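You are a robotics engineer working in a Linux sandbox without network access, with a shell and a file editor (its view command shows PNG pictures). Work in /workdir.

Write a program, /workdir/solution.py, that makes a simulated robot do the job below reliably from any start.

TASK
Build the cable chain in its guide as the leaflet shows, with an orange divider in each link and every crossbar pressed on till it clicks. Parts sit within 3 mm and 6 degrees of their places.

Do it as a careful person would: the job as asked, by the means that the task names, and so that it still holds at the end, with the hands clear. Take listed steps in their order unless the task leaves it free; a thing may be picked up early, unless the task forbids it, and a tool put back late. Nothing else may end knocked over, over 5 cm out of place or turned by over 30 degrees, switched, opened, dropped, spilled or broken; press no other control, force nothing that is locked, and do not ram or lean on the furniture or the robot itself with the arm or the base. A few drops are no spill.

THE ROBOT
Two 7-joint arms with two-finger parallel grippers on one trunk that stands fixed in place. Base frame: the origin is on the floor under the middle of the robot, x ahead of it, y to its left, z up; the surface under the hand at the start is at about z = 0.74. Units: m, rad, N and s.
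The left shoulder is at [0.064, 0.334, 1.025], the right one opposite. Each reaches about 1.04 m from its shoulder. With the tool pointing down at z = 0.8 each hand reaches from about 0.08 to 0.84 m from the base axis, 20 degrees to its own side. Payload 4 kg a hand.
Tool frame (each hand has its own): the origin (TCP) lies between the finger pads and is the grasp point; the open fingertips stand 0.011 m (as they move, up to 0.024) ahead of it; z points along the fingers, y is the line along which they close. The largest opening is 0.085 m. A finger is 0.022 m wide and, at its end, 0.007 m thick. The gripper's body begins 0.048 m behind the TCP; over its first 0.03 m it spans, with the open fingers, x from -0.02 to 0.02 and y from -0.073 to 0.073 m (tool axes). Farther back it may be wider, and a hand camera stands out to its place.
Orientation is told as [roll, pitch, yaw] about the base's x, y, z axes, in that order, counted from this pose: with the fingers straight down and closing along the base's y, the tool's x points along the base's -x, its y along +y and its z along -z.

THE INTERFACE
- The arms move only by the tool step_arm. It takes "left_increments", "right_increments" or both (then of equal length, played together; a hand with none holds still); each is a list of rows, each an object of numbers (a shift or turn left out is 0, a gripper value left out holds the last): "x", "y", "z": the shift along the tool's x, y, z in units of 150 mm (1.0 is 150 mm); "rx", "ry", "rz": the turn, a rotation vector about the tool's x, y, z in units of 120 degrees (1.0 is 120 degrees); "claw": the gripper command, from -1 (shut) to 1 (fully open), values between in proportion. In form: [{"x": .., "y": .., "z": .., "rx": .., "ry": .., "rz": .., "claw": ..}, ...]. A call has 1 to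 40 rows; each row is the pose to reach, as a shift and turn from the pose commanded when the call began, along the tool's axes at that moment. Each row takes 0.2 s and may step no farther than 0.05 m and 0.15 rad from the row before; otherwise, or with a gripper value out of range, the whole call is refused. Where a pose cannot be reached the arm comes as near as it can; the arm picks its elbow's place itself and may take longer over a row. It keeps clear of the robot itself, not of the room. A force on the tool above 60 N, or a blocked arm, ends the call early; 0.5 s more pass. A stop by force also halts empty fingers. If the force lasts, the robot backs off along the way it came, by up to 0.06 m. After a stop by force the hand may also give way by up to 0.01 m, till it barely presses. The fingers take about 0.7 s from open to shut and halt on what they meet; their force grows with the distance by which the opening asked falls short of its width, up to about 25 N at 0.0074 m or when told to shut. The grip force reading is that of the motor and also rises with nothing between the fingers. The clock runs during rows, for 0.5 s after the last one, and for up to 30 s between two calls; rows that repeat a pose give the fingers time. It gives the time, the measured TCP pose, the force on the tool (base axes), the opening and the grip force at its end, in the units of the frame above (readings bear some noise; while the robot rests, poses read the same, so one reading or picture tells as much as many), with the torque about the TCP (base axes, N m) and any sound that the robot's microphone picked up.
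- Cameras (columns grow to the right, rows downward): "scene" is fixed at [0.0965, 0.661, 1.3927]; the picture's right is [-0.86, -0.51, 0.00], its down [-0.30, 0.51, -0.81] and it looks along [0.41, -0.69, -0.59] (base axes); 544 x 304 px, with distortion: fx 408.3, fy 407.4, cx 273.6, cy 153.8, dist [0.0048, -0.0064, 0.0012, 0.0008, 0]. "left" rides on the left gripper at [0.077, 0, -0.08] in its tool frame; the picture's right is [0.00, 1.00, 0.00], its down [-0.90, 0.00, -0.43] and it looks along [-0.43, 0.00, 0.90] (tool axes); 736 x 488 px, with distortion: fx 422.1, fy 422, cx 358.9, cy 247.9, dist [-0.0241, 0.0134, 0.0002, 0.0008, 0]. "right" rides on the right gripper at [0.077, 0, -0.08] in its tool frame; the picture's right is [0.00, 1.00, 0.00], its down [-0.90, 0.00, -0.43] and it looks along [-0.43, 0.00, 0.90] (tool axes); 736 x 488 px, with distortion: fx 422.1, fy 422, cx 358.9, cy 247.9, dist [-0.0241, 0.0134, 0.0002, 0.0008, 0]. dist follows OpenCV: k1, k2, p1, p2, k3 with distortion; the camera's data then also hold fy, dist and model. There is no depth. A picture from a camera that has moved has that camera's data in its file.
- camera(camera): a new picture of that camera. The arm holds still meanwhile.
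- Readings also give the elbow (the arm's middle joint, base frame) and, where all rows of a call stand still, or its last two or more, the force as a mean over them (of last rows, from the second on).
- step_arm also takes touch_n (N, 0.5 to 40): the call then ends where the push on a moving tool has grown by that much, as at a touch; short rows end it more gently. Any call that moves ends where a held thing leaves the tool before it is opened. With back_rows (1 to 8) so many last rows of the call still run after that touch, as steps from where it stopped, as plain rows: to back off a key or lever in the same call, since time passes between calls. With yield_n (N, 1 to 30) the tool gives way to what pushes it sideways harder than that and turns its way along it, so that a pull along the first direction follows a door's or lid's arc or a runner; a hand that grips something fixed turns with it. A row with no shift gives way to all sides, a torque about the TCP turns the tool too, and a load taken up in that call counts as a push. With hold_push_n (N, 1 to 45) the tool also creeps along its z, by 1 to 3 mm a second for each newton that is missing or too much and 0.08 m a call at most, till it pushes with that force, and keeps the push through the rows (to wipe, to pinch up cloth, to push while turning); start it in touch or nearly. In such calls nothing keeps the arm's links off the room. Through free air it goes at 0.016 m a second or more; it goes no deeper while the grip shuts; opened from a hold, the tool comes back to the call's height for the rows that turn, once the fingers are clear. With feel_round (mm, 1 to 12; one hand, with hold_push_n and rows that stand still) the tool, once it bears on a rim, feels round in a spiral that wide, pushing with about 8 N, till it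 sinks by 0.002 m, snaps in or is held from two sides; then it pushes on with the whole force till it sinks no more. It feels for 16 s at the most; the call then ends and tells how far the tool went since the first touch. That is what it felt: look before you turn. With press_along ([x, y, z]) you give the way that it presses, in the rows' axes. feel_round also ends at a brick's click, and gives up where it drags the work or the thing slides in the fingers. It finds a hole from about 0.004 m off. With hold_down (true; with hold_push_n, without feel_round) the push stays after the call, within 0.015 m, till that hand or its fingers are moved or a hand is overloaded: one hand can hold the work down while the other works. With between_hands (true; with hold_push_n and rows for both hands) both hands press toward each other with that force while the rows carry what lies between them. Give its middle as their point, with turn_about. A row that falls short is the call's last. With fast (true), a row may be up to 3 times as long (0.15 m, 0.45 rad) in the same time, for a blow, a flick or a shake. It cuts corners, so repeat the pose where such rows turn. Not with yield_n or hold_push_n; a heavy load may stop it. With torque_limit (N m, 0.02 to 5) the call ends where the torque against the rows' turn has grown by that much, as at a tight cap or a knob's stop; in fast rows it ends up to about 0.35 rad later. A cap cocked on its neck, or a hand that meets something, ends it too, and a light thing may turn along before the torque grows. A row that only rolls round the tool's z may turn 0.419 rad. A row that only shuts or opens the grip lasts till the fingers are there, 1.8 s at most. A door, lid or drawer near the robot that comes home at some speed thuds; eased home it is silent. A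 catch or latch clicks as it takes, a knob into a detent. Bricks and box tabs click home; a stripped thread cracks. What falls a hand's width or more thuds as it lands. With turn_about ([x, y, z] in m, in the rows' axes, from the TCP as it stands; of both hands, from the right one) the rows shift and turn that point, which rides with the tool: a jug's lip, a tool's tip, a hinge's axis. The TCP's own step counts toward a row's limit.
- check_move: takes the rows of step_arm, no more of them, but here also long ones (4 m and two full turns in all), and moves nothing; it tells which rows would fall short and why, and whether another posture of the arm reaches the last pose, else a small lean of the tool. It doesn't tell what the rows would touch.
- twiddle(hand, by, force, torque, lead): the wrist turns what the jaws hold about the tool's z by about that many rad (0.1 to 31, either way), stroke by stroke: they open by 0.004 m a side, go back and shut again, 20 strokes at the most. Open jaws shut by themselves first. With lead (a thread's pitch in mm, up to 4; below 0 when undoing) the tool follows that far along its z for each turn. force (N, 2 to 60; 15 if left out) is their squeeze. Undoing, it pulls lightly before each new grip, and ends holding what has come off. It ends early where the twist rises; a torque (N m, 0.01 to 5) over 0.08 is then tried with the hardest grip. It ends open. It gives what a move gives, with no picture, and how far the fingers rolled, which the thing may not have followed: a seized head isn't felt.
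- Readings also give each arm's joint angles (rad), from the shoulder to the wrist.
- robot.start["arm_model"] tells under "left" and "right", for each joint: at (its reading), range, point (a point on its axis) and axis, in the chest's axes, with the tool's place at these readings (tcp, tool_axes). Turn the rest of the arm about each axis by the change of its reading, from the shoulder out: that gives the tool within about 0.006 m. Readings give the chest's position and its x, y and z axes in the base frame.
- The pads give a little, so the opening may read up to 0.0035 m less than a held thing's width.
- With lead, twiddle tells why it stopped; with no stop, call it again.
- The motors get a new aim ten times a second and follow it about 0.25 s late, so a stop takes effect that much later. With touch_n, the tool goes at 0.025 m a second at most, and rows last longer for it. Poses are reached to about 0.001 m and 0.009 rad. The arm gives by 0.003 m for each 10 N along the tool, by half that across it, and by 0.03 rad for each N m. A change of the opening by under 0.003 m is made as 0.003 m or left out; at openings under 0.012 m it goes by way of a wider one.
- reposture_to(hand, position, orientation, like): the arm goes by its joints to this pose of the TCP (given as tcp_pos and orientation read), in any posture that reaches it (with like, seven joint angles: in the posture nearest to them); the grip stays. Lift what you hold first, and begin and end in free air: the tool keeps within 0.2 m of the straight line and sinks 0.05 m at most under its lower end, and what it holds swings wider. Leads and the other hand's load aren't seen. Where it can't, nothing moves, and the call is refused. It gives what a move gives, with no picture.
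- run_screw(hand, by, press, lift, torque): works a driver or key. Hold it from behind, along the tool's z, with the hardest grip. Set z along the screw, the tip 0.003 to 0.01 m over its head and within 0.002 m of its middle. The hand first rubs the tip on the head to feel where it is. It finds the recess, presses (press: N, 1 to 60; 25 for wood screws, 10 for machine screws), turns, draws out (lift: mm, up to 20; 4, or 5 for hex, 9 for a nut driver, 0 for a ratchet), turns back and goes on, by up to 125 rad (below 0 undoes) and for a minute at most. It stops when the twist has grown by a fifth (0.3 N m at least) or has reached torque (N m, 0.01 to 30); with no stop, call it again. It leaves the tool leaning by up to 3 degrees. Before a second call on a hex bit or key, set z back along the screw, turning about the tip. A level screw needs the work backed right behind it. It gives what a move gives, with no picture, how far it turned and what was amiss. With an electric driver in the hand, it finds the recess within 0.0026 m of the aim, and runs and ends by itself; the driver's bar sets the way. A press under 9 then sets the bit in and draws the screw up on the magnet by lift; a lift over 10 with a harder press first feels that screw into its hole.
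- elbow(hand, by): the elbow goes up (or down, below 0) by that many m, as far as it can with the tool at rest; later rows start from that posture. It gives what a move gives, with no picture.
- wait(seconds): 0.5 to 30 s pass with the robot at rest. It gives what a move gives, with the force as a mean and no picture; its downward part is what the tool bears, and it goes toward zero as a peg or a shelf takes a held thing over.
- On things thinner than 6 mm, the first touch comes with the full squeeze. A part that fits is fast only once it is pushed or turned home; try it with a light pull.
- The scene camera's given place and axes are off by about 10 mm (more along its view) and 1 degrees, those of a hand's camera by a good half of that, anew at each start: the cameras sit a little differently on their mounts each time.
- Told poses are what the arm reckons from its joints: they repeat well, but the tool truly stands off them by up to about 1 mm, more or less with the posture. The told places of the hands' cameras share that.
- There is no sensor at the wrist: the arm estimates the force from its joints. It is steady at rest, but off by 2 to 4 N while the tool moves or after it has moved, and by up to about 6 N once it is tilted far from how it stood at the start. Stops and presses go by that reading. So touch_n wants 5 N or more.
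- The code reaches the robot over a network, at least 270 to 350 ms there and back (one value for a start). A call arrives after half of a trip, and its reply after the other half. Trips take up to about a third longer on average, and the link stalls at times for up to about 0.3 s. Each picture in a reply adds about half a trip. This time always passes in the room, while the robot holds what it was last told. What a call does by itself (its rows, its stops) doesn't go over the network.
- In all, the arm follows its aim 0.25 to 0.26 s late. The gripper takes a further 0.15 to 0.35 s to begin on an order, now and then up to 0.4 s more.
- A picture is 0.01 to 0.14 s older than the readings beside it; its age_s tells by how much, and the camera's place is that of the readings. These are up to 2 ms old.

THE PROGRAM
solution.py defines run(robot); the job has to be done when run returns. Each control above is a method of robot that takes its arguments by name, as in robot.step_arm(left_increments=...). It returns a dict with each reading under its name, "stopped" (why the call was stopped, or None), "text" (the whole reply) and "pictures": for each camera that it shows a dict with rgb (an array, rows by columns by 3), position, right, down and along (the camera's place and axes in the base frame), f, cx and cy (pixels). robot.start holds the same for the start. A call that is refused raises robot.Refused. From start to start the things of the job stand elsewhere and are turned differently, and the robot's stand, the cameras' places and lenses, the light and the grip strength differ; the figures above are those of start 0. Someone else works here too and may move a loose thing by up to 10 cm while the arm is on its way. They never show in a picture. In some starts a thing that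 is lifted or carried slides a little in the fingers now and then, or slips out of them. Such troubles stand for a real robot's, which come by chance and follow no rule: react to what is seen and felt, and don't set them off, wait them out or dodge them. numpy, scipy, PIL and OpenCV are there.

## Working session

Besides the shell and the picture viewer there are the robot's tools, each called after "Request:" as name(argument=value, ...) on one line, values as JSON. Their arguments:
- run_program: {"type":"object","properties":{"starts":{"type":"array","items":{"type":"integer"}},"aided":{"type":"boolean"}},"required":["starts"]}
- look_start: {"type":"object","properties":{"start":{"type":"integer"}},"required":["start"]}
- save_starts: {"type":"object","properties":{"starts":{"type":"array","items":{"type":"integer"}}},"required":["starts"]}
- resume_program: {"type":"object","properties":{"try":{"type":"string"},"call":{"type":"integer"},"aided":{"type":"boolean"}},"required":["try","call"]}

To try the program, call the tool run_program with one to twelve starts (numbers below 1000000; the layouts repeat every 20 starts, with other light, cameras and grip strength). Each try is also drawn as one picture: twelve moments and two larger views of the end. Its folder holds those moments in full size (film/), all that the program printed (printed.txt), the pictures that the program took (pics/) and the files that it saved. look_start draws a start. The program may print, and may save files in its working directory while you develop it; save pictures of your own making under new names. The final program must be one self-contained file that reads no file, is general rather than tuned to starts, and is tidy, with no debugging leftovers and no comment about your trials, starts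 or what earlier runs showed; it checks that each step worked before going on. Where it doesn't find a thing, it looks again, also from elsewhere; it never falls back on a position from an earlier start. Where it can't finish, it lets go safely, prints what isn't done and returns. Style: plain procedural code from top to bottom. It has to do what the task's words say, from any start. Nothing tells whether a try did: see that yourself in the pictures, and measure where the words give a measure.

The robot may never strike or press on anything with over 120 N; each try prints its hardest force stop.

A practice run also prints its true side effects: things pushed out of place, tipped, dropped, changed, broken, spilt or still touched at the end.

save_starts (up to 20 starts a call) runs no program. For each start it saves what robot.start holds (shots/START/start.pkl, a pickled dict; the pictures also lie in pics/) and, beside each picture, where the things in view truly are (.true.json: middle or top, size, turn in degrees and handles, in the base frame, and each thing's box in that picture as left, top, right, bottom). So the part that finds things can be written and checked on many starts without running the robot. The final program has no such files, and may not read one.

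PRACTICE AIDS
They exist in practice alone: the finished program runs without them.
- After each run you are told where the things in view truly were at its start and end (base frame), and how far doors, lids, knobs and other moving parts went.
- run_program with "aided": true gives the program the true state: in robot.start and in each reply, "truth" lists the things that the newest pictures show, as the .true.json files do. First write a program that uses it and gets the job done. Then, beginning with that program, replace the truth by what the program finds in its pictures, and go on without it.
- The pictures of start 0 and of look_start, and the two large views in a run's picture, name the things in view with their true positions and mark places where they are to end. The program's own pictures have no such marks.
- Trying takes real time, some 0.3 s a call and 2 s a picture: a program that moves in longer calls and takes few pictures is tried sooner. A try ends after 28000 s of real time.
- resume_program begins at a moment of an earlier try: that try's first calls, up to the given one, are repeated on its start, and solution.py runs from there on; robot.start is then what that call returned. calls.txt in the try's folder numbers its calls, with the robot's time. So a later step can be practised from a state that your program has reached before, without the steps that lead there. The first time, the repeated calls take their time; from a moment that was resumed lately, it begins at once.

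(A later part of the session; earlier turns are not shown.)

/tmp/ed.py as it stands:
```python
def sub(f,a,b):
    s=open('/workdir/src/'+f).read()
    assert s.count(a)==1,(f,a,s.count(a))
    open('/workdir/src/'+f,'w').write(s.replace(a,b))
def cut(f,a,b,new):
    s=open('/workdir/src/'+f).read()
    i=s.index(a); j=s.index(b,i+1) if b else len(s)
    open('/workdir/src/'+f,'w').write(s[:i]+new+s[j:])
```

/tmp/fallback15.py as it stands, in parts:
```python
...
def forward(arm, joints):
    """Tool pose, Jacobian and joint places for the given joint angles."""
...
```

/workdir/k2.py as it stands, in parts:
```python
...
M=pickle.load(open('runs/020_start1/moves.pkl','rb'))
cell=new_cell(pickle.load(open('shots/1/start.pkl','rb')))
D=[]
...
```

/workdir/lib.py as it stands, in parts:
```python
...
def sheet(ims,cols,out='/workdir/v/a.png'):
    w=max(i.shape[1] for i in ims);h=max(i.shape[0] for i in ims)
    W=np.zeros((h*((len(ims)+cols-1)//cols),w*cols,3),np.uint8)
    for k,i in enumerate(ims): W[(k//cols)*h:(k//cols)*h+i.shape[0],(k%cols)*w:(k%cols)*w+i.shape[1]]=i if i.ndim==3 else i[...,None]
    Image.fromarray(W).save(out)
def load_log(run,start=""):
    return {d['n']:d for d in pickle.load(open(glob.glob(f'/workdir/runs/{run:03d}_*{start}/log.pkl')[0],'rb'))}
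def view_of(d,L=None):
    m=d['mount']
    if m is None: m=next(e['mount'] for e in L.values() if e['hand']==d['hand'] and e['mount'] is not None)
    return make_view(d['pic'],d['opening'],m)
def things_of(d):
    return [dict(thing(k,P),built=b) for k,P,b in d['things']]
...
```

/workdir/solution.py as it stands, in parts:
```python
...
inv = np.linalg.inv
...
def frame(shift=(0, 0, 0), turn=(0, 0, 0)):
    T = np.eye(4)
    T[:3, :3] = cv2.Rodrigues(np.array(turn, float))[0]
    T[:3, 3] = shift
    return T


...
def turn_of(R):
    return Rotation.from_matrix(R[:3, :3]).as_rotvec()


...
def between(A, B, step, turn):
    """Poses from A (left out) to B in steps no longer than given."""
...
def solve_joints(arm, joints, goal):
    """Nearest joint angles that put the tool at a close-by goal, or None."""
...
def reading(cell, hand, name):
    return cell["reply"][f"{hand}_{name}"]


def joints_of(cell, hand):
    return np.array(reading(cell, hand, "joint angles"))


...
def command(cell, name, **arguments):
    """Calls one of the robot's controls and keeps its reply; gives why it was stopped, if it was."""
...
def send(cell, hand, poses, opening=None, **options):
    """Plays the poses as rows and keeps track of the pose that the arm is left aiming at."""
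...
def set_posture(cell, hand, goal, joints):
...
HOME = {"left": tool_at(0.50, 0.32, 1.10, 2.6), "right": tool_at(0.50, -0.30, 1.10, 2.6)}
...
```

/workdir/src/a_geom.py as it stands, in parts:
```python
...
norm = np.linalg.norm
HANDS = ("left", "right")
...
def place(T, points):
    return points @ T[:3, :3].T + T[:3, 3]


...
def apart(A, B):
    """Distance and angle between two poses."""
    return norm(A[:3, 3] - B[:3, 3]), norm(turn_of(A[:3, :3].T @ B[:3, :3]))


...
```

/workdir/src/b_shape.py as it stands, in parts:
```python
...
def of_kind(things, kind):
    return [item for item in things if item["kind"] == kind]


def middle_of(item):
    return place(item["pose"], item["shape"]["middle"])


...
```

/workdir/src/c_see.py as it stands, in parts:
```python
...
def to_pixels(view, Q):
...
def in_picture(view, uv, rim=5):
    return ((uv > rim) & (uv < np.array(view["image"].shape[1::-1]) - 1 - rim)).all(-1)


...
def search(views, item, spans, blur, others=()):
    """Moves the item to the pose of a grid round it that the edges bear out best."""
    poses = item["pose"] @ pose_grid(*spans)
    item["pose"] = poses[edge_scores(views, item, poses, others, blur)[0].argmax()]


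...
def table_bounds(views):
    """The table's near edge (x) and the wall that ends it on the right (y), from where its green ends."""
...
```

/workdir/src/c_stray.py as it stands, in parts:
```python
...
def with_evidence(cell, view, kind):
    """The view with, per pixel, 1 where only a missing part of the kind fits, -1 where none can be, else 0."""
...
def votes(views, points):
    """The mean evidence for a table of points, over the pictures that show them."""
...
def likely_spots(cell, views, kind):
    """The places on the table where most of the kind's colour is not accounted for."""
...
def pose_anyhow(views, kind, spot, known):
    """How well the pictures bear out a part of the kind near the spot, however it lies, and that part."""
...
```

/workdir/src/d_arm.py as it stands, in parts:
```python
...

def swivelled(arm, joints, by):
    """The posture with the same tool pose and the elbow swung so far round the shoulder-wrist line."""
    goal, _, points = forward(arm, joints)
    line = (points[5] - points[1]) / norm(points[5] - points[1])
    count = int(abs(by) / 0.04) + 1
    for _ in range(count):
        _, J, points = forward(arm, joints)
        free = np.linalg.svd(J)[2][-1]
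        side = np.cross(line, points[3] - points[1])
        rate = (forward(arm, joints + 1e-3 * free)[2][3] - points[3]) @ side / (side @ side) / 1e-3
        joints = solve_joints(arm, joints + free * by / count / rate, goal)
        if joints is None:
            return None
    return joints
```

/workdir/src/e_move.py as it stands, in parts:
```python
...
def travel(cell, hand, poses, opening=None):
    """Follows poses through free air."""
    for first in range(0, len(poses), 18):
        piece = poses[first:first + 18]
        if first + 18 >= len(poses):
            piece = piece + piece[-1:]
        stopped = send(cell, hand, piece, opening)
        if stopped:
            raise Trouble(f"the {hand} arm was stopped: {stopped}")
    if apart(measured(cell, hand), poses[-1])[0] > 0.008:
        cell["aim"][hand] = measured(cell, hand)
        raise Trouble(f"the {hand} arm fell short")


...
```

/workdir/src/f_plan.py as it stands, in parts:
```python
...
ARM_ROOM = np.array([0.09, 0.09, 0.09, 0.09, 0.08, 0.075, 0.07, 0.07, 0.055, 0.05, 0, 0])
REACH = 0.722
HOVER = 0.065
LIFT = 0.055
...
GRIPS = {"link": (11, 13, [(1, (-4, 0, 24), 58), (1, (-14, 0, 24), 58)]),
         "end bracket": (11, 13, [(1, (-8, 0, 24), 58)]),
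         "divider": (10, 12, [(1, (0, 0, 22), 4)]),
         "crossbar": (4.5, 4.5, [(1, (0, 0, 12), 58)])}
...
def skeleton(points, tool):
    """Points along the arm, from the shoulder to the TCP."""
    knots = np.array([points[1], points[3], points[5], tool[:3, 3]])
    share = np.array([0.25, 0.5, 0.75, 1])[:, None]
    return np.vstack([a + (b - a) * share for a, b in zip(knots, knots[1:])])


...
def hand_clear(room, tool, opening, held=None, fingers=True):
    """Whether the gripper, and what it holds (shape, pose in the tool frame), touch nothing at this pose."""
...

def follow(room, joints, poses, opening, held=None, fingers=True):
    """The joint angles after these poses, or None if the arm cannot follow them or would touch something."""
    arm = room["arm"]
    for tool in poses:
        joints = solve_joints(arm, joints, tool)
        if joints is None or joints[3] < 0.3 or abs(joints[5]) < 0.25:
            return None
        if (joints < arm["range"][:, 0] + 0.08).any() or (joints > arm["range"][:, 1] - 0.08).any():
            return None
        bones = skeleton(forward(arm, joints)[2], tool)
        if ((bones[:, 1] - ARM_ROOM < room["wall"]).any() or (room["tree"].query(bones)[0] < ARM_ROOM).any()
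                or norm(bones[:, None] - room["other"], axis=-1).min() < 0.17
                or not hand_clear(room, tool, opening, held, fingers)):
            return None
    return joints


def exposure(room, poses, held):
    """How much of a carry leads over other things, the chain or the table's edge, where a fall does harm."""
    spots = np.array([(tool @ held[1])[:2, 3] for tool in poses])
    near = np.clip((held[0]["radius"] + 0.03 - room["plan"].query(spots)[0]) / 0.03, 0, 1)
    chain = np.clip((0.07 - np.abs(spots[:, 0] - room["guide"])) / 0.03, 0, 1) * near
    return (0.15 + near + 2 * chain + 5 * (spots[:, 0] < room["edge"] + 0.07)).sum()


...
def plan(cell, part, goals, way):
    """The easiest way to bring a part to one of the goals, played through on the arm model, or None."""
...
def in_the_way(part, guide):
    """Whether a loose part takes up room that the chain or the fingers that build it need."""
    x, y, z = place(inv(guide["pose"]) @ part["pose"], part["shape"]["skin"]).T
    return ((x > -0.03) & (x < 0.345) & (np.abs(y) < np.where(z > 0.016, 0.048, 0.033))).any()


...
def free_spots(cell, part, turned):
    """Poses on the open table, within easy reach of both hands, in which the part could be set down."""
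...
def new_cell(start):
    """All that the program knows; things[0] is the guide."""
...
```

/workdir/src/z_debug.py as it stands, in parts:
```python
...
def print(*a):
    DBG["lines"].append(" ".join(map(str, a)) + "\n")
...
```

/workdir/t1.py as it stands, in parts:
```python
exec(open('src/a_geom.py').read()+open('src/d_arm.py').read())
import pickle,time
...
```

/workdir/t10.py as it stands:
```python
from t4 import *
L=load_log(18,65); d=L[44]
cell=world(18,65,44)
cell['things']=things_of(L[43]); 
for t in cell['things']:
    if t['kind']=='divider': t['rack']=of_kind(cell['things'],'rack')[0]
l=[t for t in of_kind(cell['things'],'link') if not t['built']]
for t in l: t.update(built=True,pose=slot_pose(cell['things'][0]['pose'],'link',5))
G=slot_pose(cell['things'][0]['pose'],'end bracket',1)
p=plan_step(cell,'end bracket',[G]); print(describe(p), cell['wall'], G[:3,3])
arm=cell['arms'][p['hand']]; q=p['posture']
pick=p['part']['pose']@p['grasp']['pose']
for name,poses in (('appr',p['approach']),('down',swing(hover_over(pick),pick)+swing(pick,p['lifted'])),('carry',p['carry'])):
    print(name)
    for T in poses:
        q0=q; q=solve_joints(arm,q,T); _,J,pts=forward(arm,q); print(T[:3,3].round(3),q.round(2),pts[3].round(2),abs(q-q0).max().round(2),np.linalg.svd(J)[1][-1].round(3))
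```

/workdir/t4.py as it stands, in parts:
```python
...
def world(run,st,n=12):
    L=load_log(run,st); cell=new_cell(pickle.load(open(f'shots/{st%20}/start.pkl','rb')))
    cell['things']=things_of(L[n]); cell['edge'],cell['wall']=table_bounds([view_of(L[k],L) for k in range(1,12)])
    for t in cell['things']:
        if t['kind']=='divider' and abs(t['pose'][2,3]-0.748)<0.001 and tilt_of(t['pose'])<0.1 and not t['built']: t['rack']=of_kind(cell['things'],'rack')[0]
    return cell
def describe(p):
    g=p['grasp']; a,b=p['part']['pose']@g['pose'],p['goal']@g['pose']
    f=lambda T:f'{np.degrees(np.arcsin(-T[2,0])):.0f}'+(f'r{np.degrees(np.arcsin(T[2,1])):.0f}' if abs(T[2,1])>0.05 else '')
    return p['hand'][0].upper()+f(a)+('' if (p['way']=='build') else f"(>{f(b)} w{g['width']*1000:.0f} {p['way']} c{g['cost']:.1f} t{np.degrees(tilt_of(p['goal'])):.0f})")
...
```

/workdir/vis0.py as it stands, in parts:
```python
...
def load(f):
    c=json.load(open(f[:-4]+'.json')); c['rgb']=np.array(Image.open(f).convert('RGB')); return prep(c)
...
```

```bash
cd /workdir; python - <<'E'
from lib import *
import re,collections
O=pickle.load(open('runs/021_start1/probe.pkl','rb'))
cell=new_cell(pickle.load(open('shots/1/start.pkl','rb')))
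C=collections.Counter(re.sub(r'[-\d.]+','#',o[3]['text']) for o in O)
for k,v in C.most_common(): print(v,k)
bad=[o for o in O if 'every row' not in o[3]['text']]
for o in bad[:6]: print(o[3], len(o[1]))
E
```

```text
662 every row is in reach
8 left hand would fall short: row #, # (row #: the arm would meet the other arm; short by # m and # rad; no clear posture reaches the last pose from here; it does with the tool turned by [#, #, #] rad about the base axes)
8 left hand would fall short: row # (row #: the arm would meet the other arm; short by # m and # rad; no clear posture reaches the last pose from here; it does with the tool turned by [#, #, #] rad about the base axes)
4 left hand would fall short: row #, #, # (row #: the arm would meet the other arm; short by # m and # rad; no clear posture reaches the last pose from here; it does with the tool turned by [#, #, #] rad about the base axes)
3 right hand would fall short: row # (row #: joint # at its end (# is at the shoulder); short by # m and # rad; another posture of the arm reaches the last pose)
3 right hand would fall short: row #, #, # (row #: joint # at its end (# is at the shoulder); short by # m and # rad; another posture of the arm reaches the last pose)
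3 right hand would fall short: row #, #, #, #, # (row #: joint #, # at its end (# is at the shoulder); short by # m and # rad; another posture of the arm reaches the last pose)
2 left hand would fall short: row #, #, #, # (row #: the arm would meet the other arm; short by # m and # rad; no clear posture reaches the last pose from here; it does with the tool turned by [#, #, #] rad about the base axes)
2 right hand would fall short: row #, #, # (row #: joint #, # at its end (# is at the shoulder); short by # m and # rad; another posture of the arm reaches the last pose)
1 right hand would fall short: row # (row #: the arm would meet the other arm; short by # m and # rad; another posture of the arm reaches the last pose)
1 right hand would fall short: row #, #, # (row #: the arm would meet the other arm; short by # m and # rad; no clear posture reaches the last pose from here; it does with the tool turned by [#, #, #] rad about the base axes)
1 right hand would fall short: row #, #, #, #, # (row #: joint # at its end (# is at the shoulder); short by # m and # rad; another posture of the arm reaches the last pose)
1 right hand would fall short: row #, # (row #: joint #, # at its end (# is at the shoulder); short by # m and # rad; another posture of the arm reaches the last pose)
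1 right hand would fall short: row #, #, #, #, #, #, #, #, # (row #: joint # at its end (# is at the shoulder); short by # m and # rad; another posture of the arm reaches the last pose)
{'stopped': None, 'text': 'left hand would fall short: row 16, 17, 18, 19 (row 16: the arm would meet the other arm; short by 0.017 m and 0.07 rad; no clear posture reaches the last pose from here; it does with the tool turned by [-0.157, -0.122, -0.157] rad about the base axes)', 'left hand would fall short': 'row 16, 17, 18, 19 (row 16: the arm would meet the other arm; short by 0.017 m and 0.07 rad; no clear posture reaches the last pose from here; it does with the tool turned by [-0.157, -0.122, -0.157] rad about the base axes)', 'pictures': {}} 19
{'stopped': None, 'text': 'left hand would fall short: row 16, 17 (row 16: the arm would meet the other arm; short by 0.035 m and 0.122 rad; no clear posture reaches the last pose from here; it does with the tool turned by [-0.052, -0.244, -0.087] rad about the base axes)', 'left hand would fall short': 'row 16, 17 (row 16: the arm would meet the other arm; short by 0.035 m and 0.122 rad; no clear posture reaches the last pose from here; it does with the tool turned by [-0.052, -0.244, -0.087] rad about the base axes)', 'pictures': {}} 17
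{'stopped': None, 'text': 'left hand would fall short: row 16, 17 (row 16: the arm would meet the other arm; short by 0.039 m and 0.14 rad; no clear posture reaches the last pose from here; it does with the tool turned by [-0.244, -0.07, 0.0] rad about the base axes)', 'left hand would fall short': 'row 16, 17 (row 16: the arm would meet the other arm; short by 0.039 m and 0.14 rad; no clear posture reaches the last pose from here; it does with the tool turned by [-0.244, -0.07, 0.0] rad about the base axes)', 'pictures': {}} 17
{'stopped': None, 'text': 'left hand would fall short: row 16, 17 (row 16: the arm would meet the other arm; short by 0.039 m and 0.035 rad; no clear posture reaches the last pose from here; it does with the tool turned by [-0.192, -0.175, 0.035] rad about the base axes)', 'left hand would fall short': 'row 16, 17 (row 16: the arm would meet the other arm; short by 0.039 m and 0.035 rad; no clear posture reaches the last pose from here; it does with the tool turned by [-0.192, -0.175, 0.035] rad about the base axes)', 'pictures': {}} 17
{'stopped': None, 'text': 'left hand would fall short: row 27 (row 27: the arm would meet the other arm; short by 0.014 m and 0.07 rad; no clear posture reaches the last pose from here; it does with the tool turned by [-0.192, 0.105, 0.157] rad about the base axes)', 'left hand would fall short': 'row 27 (row 27: the arm would meet the other arm; short by 0.014 m and 0.07 rad; no clear posture reaches the last pose from here; it does with the tool turned by [-0.192, 0.105, 0.157] rad about the base axes)', 'pictures': {}} 27
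{'stopped': None, 'text': 'left hand would fall short: row 15, 16, 17 (row 15: the arm would meet the other arm; short by 0.024 m and 0.017 rad; no clear posture reaches the last pose from here; it does with the tool turned by [-0.087, -0.244, -0.052] rad about the base axes)', 'left hand would fall short': 'row 15, 16, 17 (row 15: the arm would meet the other arm; short by 0.024 m and 0.017 rad; no clear posture reaches the last pose from here; it does with the tool turned by [-0.087, -0.244, -0.052] rad about the base axes)', 'pictures': {}} 17
```

```bash
cd /workdir; python - <<'E'
from lib import *
import re,collections
O=pickle.load(open('runs/021_start1/probe.pkl','rb'))
cell=new_cell(pickle.load(open('shots/1/start.pkl','rb')))
good=[]
for hand,poses,Q,r in O:
    other=HANDS[1-HANDS.index(hand)]; tool,_,pts=forward(cell['arms'][other],cell['parked'][other]); ob=skeleton(pts,tool)
    B=[skeleton(forward(cell['arms'][hand],q)[2],T) for q,T in zip(Q,poses)]
    d=[norm(b[:,None]-ob,axis=-1).min() for b in B]
    if 'every' in r['text']: good.append((min(d),min(norm(b[2:,:2],axis=1).min() for b in B))); continue
    k=int(re.search(r'row (\d+)',r['text'])[1])-1
    print(hand[0],k,len(poses),r['text'].split('(')[1][:45],'d',round(d[k],3),Q[k].round(2),B[k][[3,7,11]].round(2).tolist())
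good=np.array(good); print(np.sort(good[:,0])[:20],np.sort(good[:,1])[:20])
E
ls runs/018_start78/film; tail -5 runs/018_start78/calls.txt
```

```text
l 15 19 row 16: the arm would meet the other arm; sho d 0.12 [ 0.89  1.09 -0.19  0.74  0.66  1.56  1.09] [[0.3, 0.04, 1.22], [0.45, -0.22, 1.14], [0.54, -0.09, 0.88]]
l 15 17 row 16: the arm would meet the other arm; sho d 0.097 [ 1.1   1.07  0.3   0.84  0.03  1.46 -2.18] [[0.23, 0.0, 1.23], [0.42, -0.23, 1.13], [0.46, -0.13, 0.84]]
l 15 17 row 16: the arm would meet the other arm; sho d 0.101 [ 0.82  1.11 -0.49  0.82  0.45  1.29  1.55] [[0.32, 0.06, 1.21], [0.43, -0.23, 1.13], [0.42, -0.23, 0.82]]
l 15 17 row 16: the arm would meet the other arm; sho d 0.104 [ 0.95  1.12 -0.05  0.74 -0.1   1.4  -0.85] [[0.28, 0.02, 1.21], [0.44, -0.23, 1.12], [0.39, -0.22, 0.81]]
l 26 27 row 27: the arm would meet the other arm; sho d 0.093 [ 0.89  1.39 -0.61  0.42  0.23  1.9   2.46] [[0.32, 0.01, 1.1], [0.45, -0.27, 1.06], [0.29, -0.19, 0.81]]
l 14 17 row 15: the arm would meet the other arm; sho d 0.078 [ 0.98  1.   -0.21  0.92  0.16  1.49 -0.13] [[0.26, 0.04, 1.25], [0.37, -0.24, 1.15], [0.33, -0.17, 0.85]]
l 14 16 row 15: the arm would meet the other arm; sho d 0.109 [ 0.84  1.1  -0.41  0.74  0.45  1.37  1.36] [[0.31, 0.06, 1.22], [0.44, -0.22, 1.15], [0.46, -0.21, 0.84]]
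l 17 18 row 18: the arm would meet the other arm; sho d 0.057 [ 0.96  1.03 -0.34  0.91  0.21  1.    0.35] [[0.27, 0.04, 1.24], [0.36, -0.25, 1.14], [0.36, -0.32, 0.84]]
l 18 20 row 19: the arm would meet the other arm; sho d 0.103 [ 1.39  1.3  -0.26  0.56  0.79  1.72  0.9 ] [[0.14, -0.07, 1.14], [0.15, -0.37, 1.06], [0.3, -0.25, 0.82]]
l 18 20 row 19: the arm would meet the other arm; sho d 0.104 [ 1.13  1.    0.29  0.99 -0.13  1.42 -2.65] [[0.22, 0.01, 1.25], [0.4, -0.21, 1.13], [0.39, -0.13, 0.83]]
l 18 19 row 19: the arm would meet the other arm; sho d 0.065 [ 1.25  1.25  0.24  0.51 -0.2   1.44 -2.49] [[0.19, -0.05, 1.16], [0.32, -0.33, 1.1], [0.32, -0.32, 0.79]]
l 14 15 row 15: the arm would meet the other arm; sho d 0.128 [ 1.49  1.13  0.13  1.02  0.76  1.42 -2.18] [[0.1, -0.05, 1.2], [0.15, -0.31, 1.03], [0.37, -0.19, 0.85]]
l 14 15 row 15: the arm would meet the other arm; sho d 0.038 [ 1.19  1.15  0.27  0.78  0.03  1.4  -2.14] [[0.21, -0.03, 1.19], [0.37, -0.28, 1.09], [0.41, -0.19, 0.8]]
l 16 19 row 17: the arm would meet the other arm; sho d 0.081 [ 1.54  1.01  0.1   1.14  0.84  1.19 -2.  ] [[0.08, -0.03, 1.25], [0.11, -0.29, 1.08], [0.34, -0.26, 0.87]]
l 15 16 row 16: the arm would meet the other arm; sho d 0.106 [ 0.96  1.07 -0.06  0.81  0.06  1.27 -0.57] [[0.28, 0.03, 1.23], [0.43, -0.23, 1.14], [0.43, -0.23, 0.83]]
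l 16 19 row 17: the arm would meet the other arm; sho d 0.078 [ 0.9   1.06 -0.49  0.94  0.32  1.17  1.1 ] [[0.29, 0.05, 1.23], [0.36, -0.24, 1.13], [0.33, -0.27, 0.83]]
l 15 17 row 16: the arm would meet the other arm; sho d 0.113 [ 0.89  1.16 -0.25  0.64  0.21  1.3   0.44] [[0.31, 0.04, 1.19], [0.46, -0.23, 1.13], [0.46, -0.25, 0.82]]
l 15 17 row 16: the arm would meet the other arm; sho d 0.086 [ 0.84  1.02 -0.49  0.88  0.32  1.28  1.24] [[0.3, 0.07, 1.25], [0.4, -0.22, 1.17], [0.38, -0.24, 0.86]]
l 15 18 row 16: the arm would meet the other arm; sho d 0.084 [ 1.21  0.94  0.11  0.91 -0.03  1.32 -1.98] [[0.18, 0.01, 1.27], [0.31, -0.26, 1.18], [0.32, -0.25, 0.87]]
l 13 14 row 14: the arm would meet the other arm; sho d 0.094 [ 0.93  1.17 -0.18  0.77  0.26  1.61  0.21] [[0.3, 0.02, 1.19], [0.44, -0.24, 1.08], [0.4, -0.12, 0.8]]
l 13 17 row 14: the arm would meet the other arm; sho d 0.106 [ 0.88  1.02 -0.32  0.92  0.47  1.36  0.95] [[0.29, 0.06, 1.25], [0.41, -0.21, 1.15], [0.45, -0.16, 0.84]]
l 16 17 row 17: the arm would meet the other arm; sho d 0.092 [ 1.12  1.09  0.31  0.93 -0.03  1.39 -2.33] [[0.23, -0.0, 1.22], [0.41, -0.22, 1.09], [0.43, -0.12, 0.8]]
r 26 36 row 27: joint 7 at its end  d 0.464 [ 0.67  0.57 -0.13  1.9   1.    0.79  1.06] [[0.24, -0.19, 1.38], [0.37, -0.04, 1.13], [0.52, -0.13, 0.88]]
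r 24 33 row 25: joint 6, 7 at its end  d 0.568 [ 0.12  0.86 -0.42  1.3   0.09  1.19  2.14] [[0.38, -0.3, 1.3], [0.6, -0.14, 1.15], [0.53, -0.1, 0.85]]
r 23 33 row 24: joint 7 at its end  d 0.408 [ 0.55  0.65 -0.41  1.69  0.37  0.87  1.56] [[0.28, -0.2, 1.36], [0.38, 0.01, 1.16], [0.39, 0.01, 0.85]]
r 23 30 row 24: joint 7 at its end  d 0.534 [ 0.19  0.88 -0.43  1.33  0.19  1.09  2.03] [[0.38, -0.27, 1.29], [0.58, -0.1, 1.13], [0.53, -0.07, 0.82]]
r 27 30 row 28: the arm would meet the other arm; sho d 0.136 [ 1.17  1.24 -0.05  0.57  0.69  1.45  1.33] [[0.22, 0.03, 1.16], [0.33, 0.32, 1.09], [0.49, 0.23, 0.84]]
r 27 30 row 28: the arm would meet the other arm; sho d 0.12 [ 1.38  1.14 -0.13  0.99  0.82  1.72  0.71] [[0.14, 0.04, 1.2], [0.15, 0.31, 1.04], [0.33, 0.14, 0.86]]
r 25 26 row 26: joint 7 at its end  d 0.433 [ 0.34  1.02 -0.52  1.32  0.15  1.01  1.87] [[0.4, -0.22, 1.25], [0.54, -0.0, 1.07], [0.45, 0.05, 0.78]]
r 24 38 row 25: joint 6, 7 at its end  d 0.352 [ 0.76  0.59 -0.33  1.52  0.6   1.13  1.28] [[0.23, -0.17, 1.38], [0.34, 0.08, 1.22], [0.43, 0.02, 0.93]]
r 22 27 row 23: joint 6, 7 at its end  d 0.337 [ 0.64  0.74 -0.44  1.45  0.32  1.03  1.51] [[0.29, -0.17, 1.34], [0.39, 0.08, 1.18], [0.39, 0.09, 0.87]]
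r 26 31 row 27: joint 7 at its end  d 0.208 [ 1.03  1.02 -0.22  1.1   0.74  1.17  1.2 ] [[0.25, -0.03, 1.25], [0.33, 0.23, 1.09], [0.46, 0.17, 0.82]]
r 23 26 row 24: joint 7 at its end  d 0.206 [ 0.8   1.1  -0.46  0.72  0.3   1.38  1.61] [[0.32, -0.07, 1.22], [0.46, 0.21, 1.16], [0.43, 0.23, 0.85]]
r 24 38 row 25: joint 6, 7 at its end  d 0.397 [ 0.68  0.43 -0.37  1.78  0.52  1.01  1.35] [[0.2, -0.23, 1.41], [0.31, 0.01, 1.23], [0.38, -0.03, 0.93]]
r 28 33 row 29: joint 6, 7 at its end  d 0.565 [ 0.1   1.13 -0.39  1.2  -0.24  1.44  2.4 ] [[0.44, -0.3, 1.2], [0.64, -0.16, 1.01], [0.44, -0.06, 0.8]]
r 26 35 row 27: joint 4 at its end  d 0.176 [ 1.07  1.02 -0.13  0.85  0.73  1.39  1.3 ] [[0.24, -0.02, 1.24], [0.35, 0.26, 1.15], [0.5, 0.18, 0.9]]
r 27 36 row 28: joint 4 at its end  d 0.184 [ 1.05  1.05 -0.11  0.95  0.78  1.27  1.27] [[0.25, -0.02, 1.24], [0.36, 0.25, 1.11], [0.52, 0.16, 0.86]]
r 25 33 row 26: joint 6, 7 at its end  d 0.482 [ 0.3   0.68 -0.41  1.75 -0.2   0.94  2.1 ] [[0.31, -0.26, 1.35], [0.45, -0.08, 1.13], [0.34, -0.02, 0.85]]
[0.063 0.069 0.07  0.074 0.076 0.078 0.085 0.089 0.09  0.096 0.097 0.102 0.105 0.108 0.108 0.108 0.11  0.11  0.111 0.113] [0.051 0.058 0.061 0.07  0.073 0.083 0.09  0.098 0.099 0.101 0.103 0.117 0.121 0.122 0.125 0.126 0.129 0.13  0.132 0.138]
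00_0s.png
01_38s.png
02_72s.png
03_123s.png
04_154s.png
05_197s.png
06_263s.png
07_331s.png
08_415s.png
09_520s.png
10_724s.png
11_885s.png
302 880.5 s step_arm
303 881.6 s step_arm
304 882.5 s step_arm
305 883.6 s step_arm
306 884.6 s step_arm
```

View /workdir/runs/018_start78/film/11_885s.png

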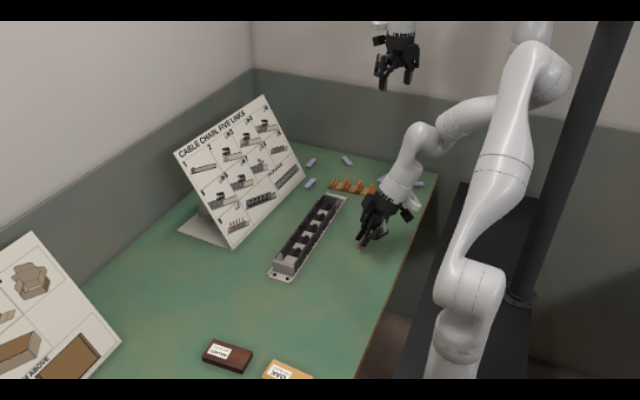

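```bash
cd /workdir; tail -14 runs/018_start78/calls.txt; tail -8 runs/018_start78/full.txt | cut -c1-150;  tail -14 runs/018_start62/calls.txt; ls runs/018_start62/film
```

```text
293 859.9 s step_arm
294 861.3 s step_arm
295 863.6 s step_arm
296 868.0 s step_arm
297 871.1 s step_arm
298 876.0 s step_arm
299 877.5 s step_arm
300 878.5 s step_arm
301 879.5 s step_arm
302 880.5 s step_arm
303 881.6 s step_arm
304 882.5 s step_arm
305 883.6 s step_arm
306 884.6 s step_arm
   grip 0.004
   feel 7 short 9.4 off [-18.6  -12.74] F [-1.0, -2.7, 2.6] stop 
divider 1: the left arm was stopped: stopped in row 1 (left hand): the arm was blocked (arm near the robot's body); the commanded pose is now the meas
the left arm was stopped: stopped in row 1 (left hand): the arm was blocked (arm near the robot's body); the commanded pose is now the measured one
the left arm was stopped: stopped in row 1 (left hand): the arm was blocked (arm near the robot's body); the commanded pose is now the measured one
the left arm was stopped: stopped in row 1 (left hand): the arm was blocked (arm near the robot's body); the commanded pose is now the measured one
Stopped: the left hand cannot be taken out of the way.
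Not done: divider 1, divider 2, divider 3, divider 4, divider 5, crossbar 1, crossbar 2, crossbar 3, crossbar 4, crossbar 5
373 1012.7 s camera
374 1016.7 s step_arm
375 1017.1 s camera
376 1021.9 s step_arm
377 1043.9 s reposture_to
378 1048.4 s step_arm
379 1054.9 s step_arm
380 1056.1 s step_arm
381 1057.2 s step_arm
382 1058.3 s step_arm
383 1059.4 s step_arm
384 1060.5 s step_arm
385 1061.5 s step_arm
386 1062.6 s step_arm
00_0s.png
01_39s.png
02_79s.png
03_133s.png
04_191s.png
05_243s.png
06_348s.png
07_435s.png
08_623s.png
09_771s.png
10_1008s.png
11_1063s.png
```

```bash
cd /workdir; cat > e3.py <<'E'
def rows_of(begin, poses):
    return [dict(zip(("x","y","z","rx","ry","rz"), np.r_[(inv(begin)@T)[:3,3]/0.15, turn_of(inv(begin)@T)/np.radians(120)].tolist())) for T in poses]
def run(robot):
    cell=dict(new_cell(dict(robot.start,**MODEL)),robot=robot)
    hand=HAND
    def tell(tag): print(tag,[reading(cell,hand,k) for k in ("tcp_pos","orientation","joint angles","elbow")],forward(cell['arms'][hand],joints_of(cell,hand))[2][5].round(3),cell['reply']['stopped'])
    tell('start')
    A=cell['aim'][hand]
    for d in ((0,0,0.03),(0.03,0,0),(0,0.03,0),(0,-0.03,0),(-0.03,0,0)):
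        print(d,robot.check_move(**{hand+'_increments':rows_of(A,[frame(d)@A])})['text'])
    for d in ((0,0,0.02),(0.02,0,0.01)):
        send(cell,hand,[frame(d)@cell['aim'][hand]]); tell(d)
    for by in (0.03,-0.03):
        try: command(cell,'elbow',hand=hand,by=by)
        except Trouble as t: print(t)
        tell(('elbow',by))
    try: set_posture(cell,hand,HOME[hand],cell['postures'][hand][0])
    except Trouble as t: print(t)
    tell('home')
E
python - <<'E'
import pickle,glob
st=pickle.load(open('/workdir/shots/18/start.pkl','rb'))
src=''.join(open(f).read() for f in sorted(glob.glob('/workdir/src/[a-y]*.py')))
open('/workdir/solution.py','w').write(src+f"\nMODEL={ {k:st[k] for k in ('arm_model','chest axes','chest position')} !r}\nHAND='left'\n"+open('/workdir/e3.py').read())
E
```

```text
(no output)
```

Request:
resume_program(try="018_start78", call=300)

```text
start 78: the program ran to its end; ended at 896 s after 10 calls; force stops 0; side effects: none; picture: runs/022_start78/film.png
truly, at the start (base frame, m): chain link middle [0.484, 0.31, 0.757], turned -170.0 degrees; divider middle [0.367, -0.277, 0.763], turned -87.0 degrees; chain link middle [0.382, 0.091, 0.757], turned 16.0 degrees; divider middle [0.409, -0.275, 0.763], turned -87.0 degrees; chain link middle [0.35, -0.063, 0.757], turned -166.0 degrees; divider middle [0.451, -0.272, 0.763], turned -87.0 degrees; chain link middle [0.384, -0.173, 0.757], turned -77.0 degrees; divider middle [0.493, -0.27, 0.763], turned -87.0 degrees; chain link middle [0.291, -0.207, 0.757], turned 80.0 degrees; divider middle [0.535, -0.267, 0.763], turned -87.0 degrees; end bracket middle [0.645, 0.223, 0.757], turned 20.0 degrees; crossbar middle [0.607, -0.237, 0.747], turned 176.0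 degrees; crossbar middle [0.656, -0.356, 0.747], turned -1.0 degrees; crossbar middle [0.548, -0.42, 0.747], turned -134.0 degrees; crossbar middle [0.295, -0.372, 0.747], turned -62.0 degrees; crossbar middle [0.397, -0.364, 0.747], turned -22.0 degrees
truly, at the end (base frame, m): chain link middle [0.503, 0.112, 0.761], turned -90.0 degrees; divider middle [0.367, -0.277, 0.763], turned -87.0 degrees; chain link middle [0.504, 0.056, 0.761], turned -90.0 degrees; divider middle [0.409, -0.275, 0.763], turned -87.0 degrees; chain link middle [0.504, -0.001, 0.761], turned -90.0 degrees; divider middle [0.451, -0.272, 0.763], turned -87.0 degrees; chain link middle [0.503, -0.057, 0.761], turned -90.0 degrees; divider middle [0.493, -0.27, 0.763], turned -87.0 degrees; chain link middle [0.504, -0.113, 0.761], turned -90.0 degrees; divider middle [0.343, 0.004, 0.742], turned -146.0 degrees; end bracket middle [0.504, -0.163, 0.761], turned -90.0 degrees; crossbar middle [0.607, -0.237, 0.747], turned 176.0 degrees; crossbar middle [0.656, -0.356, 0.747], turned -1.0 degrees; crossbar middle [0.548, -0.42, 0.747], turned -134.0 degrees; crossbar middle [0.295, -0.372, 0.747], turned -62.0 degrees; crossbar middle [0.397, -0.364, 0.747], turned -22.0 degrees
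start [[0.3503, -0.0122, 0.7832], [0.0, -0.464, 0.618], [1.648, 0.887, 0.749, 1.836, 2.983, -0.653, -1.583], [0.042, 0.002, 1.2869]] [ 0.237 -0.093  1.06 ] stopped in row 1 (left hand): the arm was blocked (arm near the robot's body); the commanded pose is now the measured one
(0, 0, 0.03) every row is in reach
(0.03, 0, 0) every row is in reach
(0, 0.03, 0) every row is in reach
(0, -0.03, 0) every row is in reach
(-0.03, 0, 0) left hand would fall short: row 1 (row 1: the arm would meet the robot's body; short by 0.03 m and 0.0 rad; another posture of the arm reaches the last pose)
(0, 0, 0.02) [[0.3503, -0.0122, 0.7832], [0.0, -0.464, 0.618], [1.648, 0.887, 0.749, 1.836, 2.983, -0.653, -1.583], [0.042, 0.002, 1.2869]] [ 0.237 -0.093  1.06 ] stopped in row 1 (left hand): the arm was blocked (arm near the robot's body); the commanded pose is now the measured one
(0.02, 0, 0.01) [[0.3706, -0.0115, 0.7932], [0.002, -0.463, 0.618], [1.627, 0.89, 0.796, 1.806, 2.936, -0.679, -1.496], [0.0491, 0.0001, 1.2861]] [ 0.258 -0.092  1.07 ] None
('elbow', 0.03) [[0.3707, -0.0126, 0.7928], [0.0, -0.465, 0.616], [1.614, 0.883, 0.77, 1.803, 2.972, -0.677, -1.531], [0.0531, 0.0022, 1.289]] [ 0.258 -0.093  1.069] None
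('elbow', -0.03) [[0.3707, -0.0125, 0.7929], [0.0, -0.464, 0.618], [1.627, 0.892, 0.794, 1.805, 2.941, -0.681, -1.501], [0.0491, 0.0, 1.2859]] [ 0.258 -0.093  1.069] None
home [[0.4998, 0.3202, 1.0998], [-0.004, 0.002, 2.601], [0.019, 0.302, 0.0, 1.325, 0.002, 1.511, 0.522], [0.1849, 0.3331, 1.427]] [0.499 0.321 1.409] None
```

```bash
cd /workdir; cat > e4.py <<'E'
def run(robot):
    np.set_printoptions(precision=2,suppress=True)
    cell=dict(new_cell(dict(robot.start,**MODEL)),robot=robot)
    hand='right'; arm=cell['arms'][hand]
    A=cell['aim'][hand]; q0=joints_of(cell,hand); print('start',A[:3,3],q0)
    carry=[np.array(T) for T in CARRY]
    def go(poses,tag):
        q=joints_of(cell,hand); a=cell['aim'][hand]
        for T in poses:
            for U in between(a,T,0.005,0.02):
                qq=solve_joints(arm,q,U); q=q if qq is None else qq
            a=T
        t=cell['reply']['time_s']
        s=send(cell,hand,poses+poses[-1:]); r=joints_of(cell,hand)
        print(tag,len(poses),round(cell['reply']['time_s']-t,1),r,'err',r-q,(forward(arm,r)[2][3]-forward(arm,q)[2][3])*1000,s)
    def fine(path,n):
        out=[];a=cell['aim'][hand]
        for T in path: out+=between(a,T,0.0401/n,0.141/n); a=T
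        return out
    for n in (4,2,1):
        go(fine(carry[:4],n),f'out{n}')
        go(fine(carry[2::-1]+[A],4),'back')
        set_posture(cell,hand,A,q0)
    for T in carry[:5]: go([T],'single')
E
python - <<'E' > /dev/null
import pickle,glob
exec(open('/workdir/t10.py').read())
st=pickle.load(open('/workdir/shots/5/start.pkl','rb'))
src=''.join(open(f).read() for f in sorted(glob.glob('/workdir/src/[a-y]*.py')))
open('/workdir/solution.py','w').write(src+f"\nMODEL={ {k:st[k] for k in ('arm_model','chest axes','chest position')} !r}\nCARRY={[T.tolist() for T in p['carry']]!r}\n"+open('/workdir/e4.py').read())
E
```

```text
(no output)
```

Request:
resume_program(try="018_start65", call=184)

```text
start 65: the program ran to its end; ended at 538 s after 14 calls; force stops 0; side effects: chain end is still touched; picture: runs/023_start65/film.png
truly, at the start (base frame, m): chain link middle [0.529, 0.082, 0.757], turned 100.0 degrees; divider middle [0.517, -0.272, 0.763], turned -87.0 degrees; chain link middle [0.567, 0.276, 0.757], turned 77.0 degrees; divider middle [0.559, -0.27, 0.763], turned -87.0 degrees; chain link middle [0.502, -0.024, 0.757], turned 174.0 degrees; divider middle [0.601, -0.268, 0.763], turned -87.0 degrees; chain link middle [0.472, -0.132, 0.757], turned 132.0 degrees; divider middle [0.643, -0.266, 0.763], turned -87.0 degrees; chain link middle [0.72, 0.04, 0.757], turned 99.0 degrees; divider middle [0.685, -0.264, 0.763], turned -87.0 degrees; end bracket middle [0.779, 0.255, 0.757], turned -151.0 degrees; crossbar middle [0.62, -0.353, 0.747], turned 68.0 degrees; crossbar middle [0.448, -0.294, 0.747], turned 21.0 degrees; crossbar middle [0.482, -0.399, 0.747], turned -33.0 degrees; crossbar middle [0.745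, -0.398, 0.747], turned -52.0 degrees; crossbar middle [0.735, -0.187, 0.747], turned 162.0 degrees
truly, at the end (base frame, m): chain link middle [0.654, 0.0, 0.761], turned -90.0 degrees; divider middle [0.517, -0.272, 0.763], turned -87.0 degrees; chain link middle [0.653, 0.112, 0.761], turned -90.0 degrees; divider middle [0.559, -0.27, 0.763], turned -87.0 degrees; chain link middle [0.654, -0.056, 0.761], turned -90.0 degrees; divider middle [0.601, -0.268, 0.763], turned -87.0 degrees; chain link middle [0.654, -0.112, 0.761], turned -90.0 degrees; divider middle [0.643, -0.266, 0.763], turned -87.0 degrees; chain link middle [0.653, 0.056, 0.761], turned -90.0 degrees; end bracket middle [0.723, 0.066, 0.81], turned -123.0 degrees; crossbar middle [0.62, -0.353, 0.747], turned 68.0 degrees; crossbar middle [0.448, -0.294, 0.747], turned 21.0 degrees; crossbar middle [0.482, -0.399, 0.747], turned -33.0 degrees; crossbar middle [0.745, -0.398, 0.747], turned -52.0 degrees; crossbar middle [0.735, -0.187, 0.747], turned 162.0 degrees; chain leaflet middle [0.901, -0.051, 0.873], turned -98.0 degrees
start [0.78 0.26 0.83] [ 0.92  1.4   0.99  0.5  -0.99  0.67  0.01]
out4 16 4.3 [ 0.62  1.02  0.32  1.27 -1.47  0.5   1.57] err [ 0.04  0.    0.06  0.01 -0.07  0.03  0.03] [-6.84 11.25 -0.86] None
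back 16 4.2 [ 0.93  1.4   0.99  0.51 -0.99  0.67  0.01] err [ 0.   -0.01 -0.02  0.01  0.03 -0.01 -0.01] [-1.39  0.6   2.52] None
out2 8 2.6 [ 0.38  1.02 -0.15  1.24 -0.88  0.26  1.27] err [-0.2   0.   -0.41 -0.01  0.52 -0.21 -0.28] [ 31.63 -65.25   1.6 ] None
back 16 4.2 [ 0.89  1.37  0.79  0.51 -0.74  0.62 -0.05] err [ 0.   -0.   -0.02  0.01  0.03 -0.02 -0.  ] [-0.95  0.44  1.47] None
out1 4 2.4 [ 0.34  1.03 -0.23  1.24 -0.71  0.24  1.14] err [-0.17  0.02 -0.34 -0.01  0.55 -0.16 -0.35] [ 26.57 -53.94  -4.93] None
back 16 4.2 [ 0.88  1.36  0.71  0.51 -0.66  0.61 -0.07] err [ 0.   -0.01 -0.02  0.01  0.02 -0.01  0.  ] [-0.44 -0.26  2.43] None
single 1 1.4 [ 0.86  1.24  0.59  0.8  -0.88  0.47  0.39] err [-0.03 -0.02 -0.11 -0.01  0.15 -0.03 -0.06] [  8.07 -10.57   8.39] None
single 1 1.5 [ 0.7   1.12  0.22  1.01 -0.76  0.3   0.66] err [-0.04 -0.01 -0.1   0.    0.18 -0.04 -0.11] [  8.27 -12.63   3.82] None
single 1 1.5 [ 0.52  1.06 -0.04  1.14 -0.74  0.24  0.93] err [ 0.   -0.   -0.    0.    0.01 -0.01 -0.01] [-0.39  0.22  0.42] None
single 1 1.4 [ 0.34  1.03 -0.24  1.24 -0.69  0.23  1.13] err [-0.    0.   -0.   -0.    0.   -0.   -0.01] [ 0.4  -0.62 -0.31] None
single 1 1.3 [ 0.18  1.03 -0.38  1.31 -0.64  0.27  1.28] err [-0.   -0.   -0.   -0.    0.01  0.   -0.01] [-0.05 -0.82  0.29] None
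```

```bash
cd /workdir; python - <<'E'
import sys; sys.path.insert(0,'/tmp')
from ed import *
sub('d_arm.py','''def swivelled(''','''def paced(arm, joints, last, poses):
    """The poses, with more between them where a joint would turn fast, each with its joint angles or None."""
    waiting = list(poses)[::-1]
    while waiting:
        reached = solve_joints(arm, joints, waiting[-1])
        distance, angle = apart(last, waiting[-1])
        if (reached is None or np.abs(reached - joints)[:6].max() > 0.11) and distance + 0.3 * angle > 0.007:
            waiting.append(between(last, waiting[-1], 0.6 * distance + 1e-6, 0.6 * angle + 1e-6)[0])
        else:
            last, joints = waiting.pop(), joints if reached is None else reached
            yield last, reached


def swivelled(''')
sub('e_move.py','''    """Follows poses through free air."""
''','''    """Follows poses through free air."""
    poses = [T for T, _ in paced(cell["arms"][hand], joints_of(cell, hand), cell["aim"][hand], poses)]
''')
cut('f_plan.py','def follow(','def exposure(','''def follow(room, joints, poses, opening, held=None, fingers=True):
    """The joint angles after these poses, or None if the arm cannot follow them or would touch something."""
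    arm = room["arm"]
    for tool, joints in paced(arm, joints, forward(arm, joints)[0], poses):
        if joints is None or joints[3] < 0.3 or joints[5] < 0.35:
            return None
        if (joints < arm["range"][:, 0] + 0.1).any() or (joints > arm["range"][:, 1] - 0.1).any():
            return None
        bones = skeleton(forward(arm, joints)[2], tool)
        if ((bones[:, 1] - ARM_ROOM < room["wall"]).any() or (room["tree"].query(bones)[0] < ARM_ROOM).any()
                or norm(bones[:, None] - room["other"], axis=-1).min() < 0.17
                or norm(bones[:, :2] - COLUMN, axis=1).min() < 0.17
                or not hand_clear(room, tool, opening, held, fingers)):
            return None
    return joints


''')
sub('f_plan.py','REACH = 0.722\n','COLUMN = (-0.05, 0.0)\nREACH = 0.722\n')
E
cat > t11.py <<'E'
from t4 import *
cell=world(18,73,12)
g=cell['things'][0]; print(g['pose'][:3,3])
for t in cell['things']:
    if t['kind'] in GRIPS and in_the_way(t,g):
        print('in the way',t['kind'],t['pose'][:3,3])
        for way in ('move','askew'):
            pl=free_spots(cell,t,t['pose']); print([p[:2,3].round(2) for p in pl[::8]]); p=plan(cell,t,pl,way); print(way,p and describe(p))
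t=min(of_kind(cell['things'],'link'),key=lambda t:norm(t['pose'][:2,3]-(0.522,0.108)))
P=place(inv(g['pose'])@t['pose'],t['shape']['skin']); k=np.abs(P[:,1]).argmin(); print(P[k],P.min(0),P.max(0))
print(np.abs(P[P[:,2]>0.016][:,1]).min())
E
python t11.py
```

```text
[0.603 0.14  0.74 ]
in the way link [0.523 0.108 0.74 ]
[]Traceback (most recent call last):
  File "/workdir/t11.py", line 8, in <module>
    pl=free_spots(cell,t,t['pose']); print([p[:2,3].round(2) for p in pl[::8]]); p=plan(cell,t,pl,way); print(way,p and describe(p))
                                                                                   ~~~~^^^^^^^^^^^^^^^
  File "<string>", line 1109, in plan
IndexError: list index out of range
```

```bash
cd /workdir; cat > t12.py <<'E'
from t4 import *
def stock(run,st,last,known_at):
    L=load_log(run,st); cell=new_cell(pickle.load(open(f'shots/{st%20}/start.pkl','rb')))
    views=[view_of(L[k],L) for k in range(last-10,last+1)]
    cell['things']=things_of(L[known_at]); cell['edge'],cell['wall']=table_bounds(views)[:2]
    return L,cell,views
if __name__=='__main__':
  L,cell,views=stock(18,62,58,59)
  print([(t['kind'],t['pose'][:2,3].round(3).tolist()) for t in cell['things'] if not t['built']],cell['edge'])
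  print([(t['centre'],t['tilt']) for k in range(48,59) for t in L[k]['truth'] if t['name']=='divider' and t['centre'][1]>-0.2][:3])
  V=[with_evidence(cell,v,'divider') for v in views]
  S=likely_spots(cell,V,'divider'); print(S)
  for s in S:
    r=pose_anyhow(V,'divider',s,cell['things']); print(r[0],middle_of(r[1]))
E
python t12.py; grep -n -A6 '#47 spot' runs/018_start62/full.txt | cut -c1-200
```

```text
[('leaflet', [0.719, -0.028]), ('rack', [0.584, -0.296]), ('divider', [0.625, -0.287]), ('divider', [0.584, -0.296]), ('divider', [0.543, -0.306]), ('divider', [0.502, -0.316]), ('crossbar', [0.467, -0.415]), ('crossbar', [0.618, -0.397]), ('crossbar', [0.399, -0.396]), ('crossbar', [0.488, -0.179]), ('crossbar', [0.771, -0.397])] 0.33750000000000013
[([0.467, 0.0, 0.742], 90), ([0.467, 0.0, 0.742], 90), ([0.467, 0.0, 0.742], 90)]
[]
60:  #47 spot True [ 0. -0.  0.] 0.81
61-   feel 8 short 0.2 off [0.21 0.12] F [0.6, 0.6, 0.7]  
62-   grip 0.0199
63-   feel 7 short 3.5 off [0.   0.12] F [-0.4, -1.1, 6.9]  
64-stock ends at 58 missing ['divider'] wall -0.485
65-not found: divider
66-stock ends at 69 missing ['divider'] wall -0.485
```

```bash
cd /workdir; cat > t13.py <<'E'
from t12 import *
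L,cell,views=stock(18,62,58,59)
V=[with_evidence(cell,v,'divider') for v in views]
p=np.array([0.467,0.0,0.744]); ims=[]
for v in V:
    uv=to_pixels(v,place(inv(v['camera']),p))
    if in_picture(v,uv,25):
        u,w=uv.astype(int); print(uv.round(),v['colour'][w,u],v['evidence'][w,u],v['clear'][w,u])
        ims.append(cv2.resize(np.hstack([(255*np.clip(v['colour']*[0.35,0.5,0.38],0,1)**0.8)[w-24:w+24,u-24:u+24],np.dstack([127+127*v['evidence'][w-24:w+24,u-24:u+24]]*3)]).astype(np.uint8),None,fx=4,fy=4))
sheet(ims,3)
print(votes(V,p[None,None]))
E
python t13.py
```

```text
[294. 361.] [1.86  0.967 0.514] 0.9998216 1.0
[263. 210.] [1.989 1.013 0.582] 1.0 1.0
[427. 153.] [1.711 0.992 0.743] 0.15290575 1.0
[332. 138.] [1.839 1.118 0.913] -1.0 1.0
[161. 288.] [1.784 1.159 0.947] -0.9999623 1.0
[578. 281.] [2.047 1.326 1.086] -0.99999225 1.0
[706. 120.] [2.737 1.442 1.055] 1.0 1.0
[451. 341.] [2.396 1.228 0.85 ] 0.9999998 1.0
[[0.153]]
```

View /workdir/v/a.png

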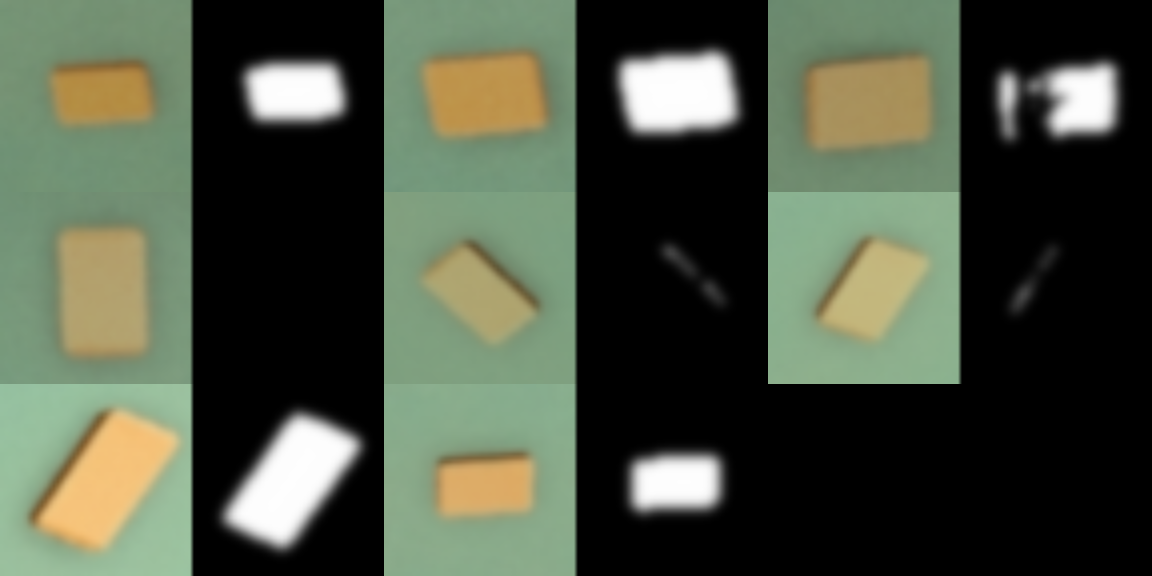

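```bash
cd /workdir; cat > t13.py <<'E'
from t12 import *
L=load_log(18,73)
ims=[]
p=np.array([0.585,-0.295,0.755])
print({(tuple(t['centre']),t['tilt']) for k in range(150,235) for t in L[k]['truth'] if t['name']=='divider' and t['centre'][1]<-0.2})
for k in [158,159,160,161,162,163,164,165,166,167,231,232]:
    v=view_of(L[k],L)
    uv=to_pixels(v,place(inv(v['camera']),p)); r=int(0.055*v['f']/norm(v['camera'][:3,3]-p))
    if in_picture(v,uv,20):
        im=cv2.getRectSubPix(L[k]['pic']['rgb'],(2*r,2*r),tuple(map(float,uv)))
        ims.append(cv2.resize(im,(300,300),interpolation=cv2.INTER_CUBIC))
sheet(ims,4)
E
python t13.py
```

```text
{((0.496, -0.289, 0.763), 11), ((0.499, -0.289, 0.763), 0), ((0.581, -0.284, 0.763), 11), ((0.479, -0.224, 0.742), 90), ((0.6, -0.282, 0.755), 70), ((0.6, -0.28, 0.755), 72), ((0.571, -0.325, 0.742), 90), ((0.497, -0.289, 0.763), 10), ((0.539, -0.286, 0.763), 9), ((0.541, -0.286, 0.763), 0)}
```

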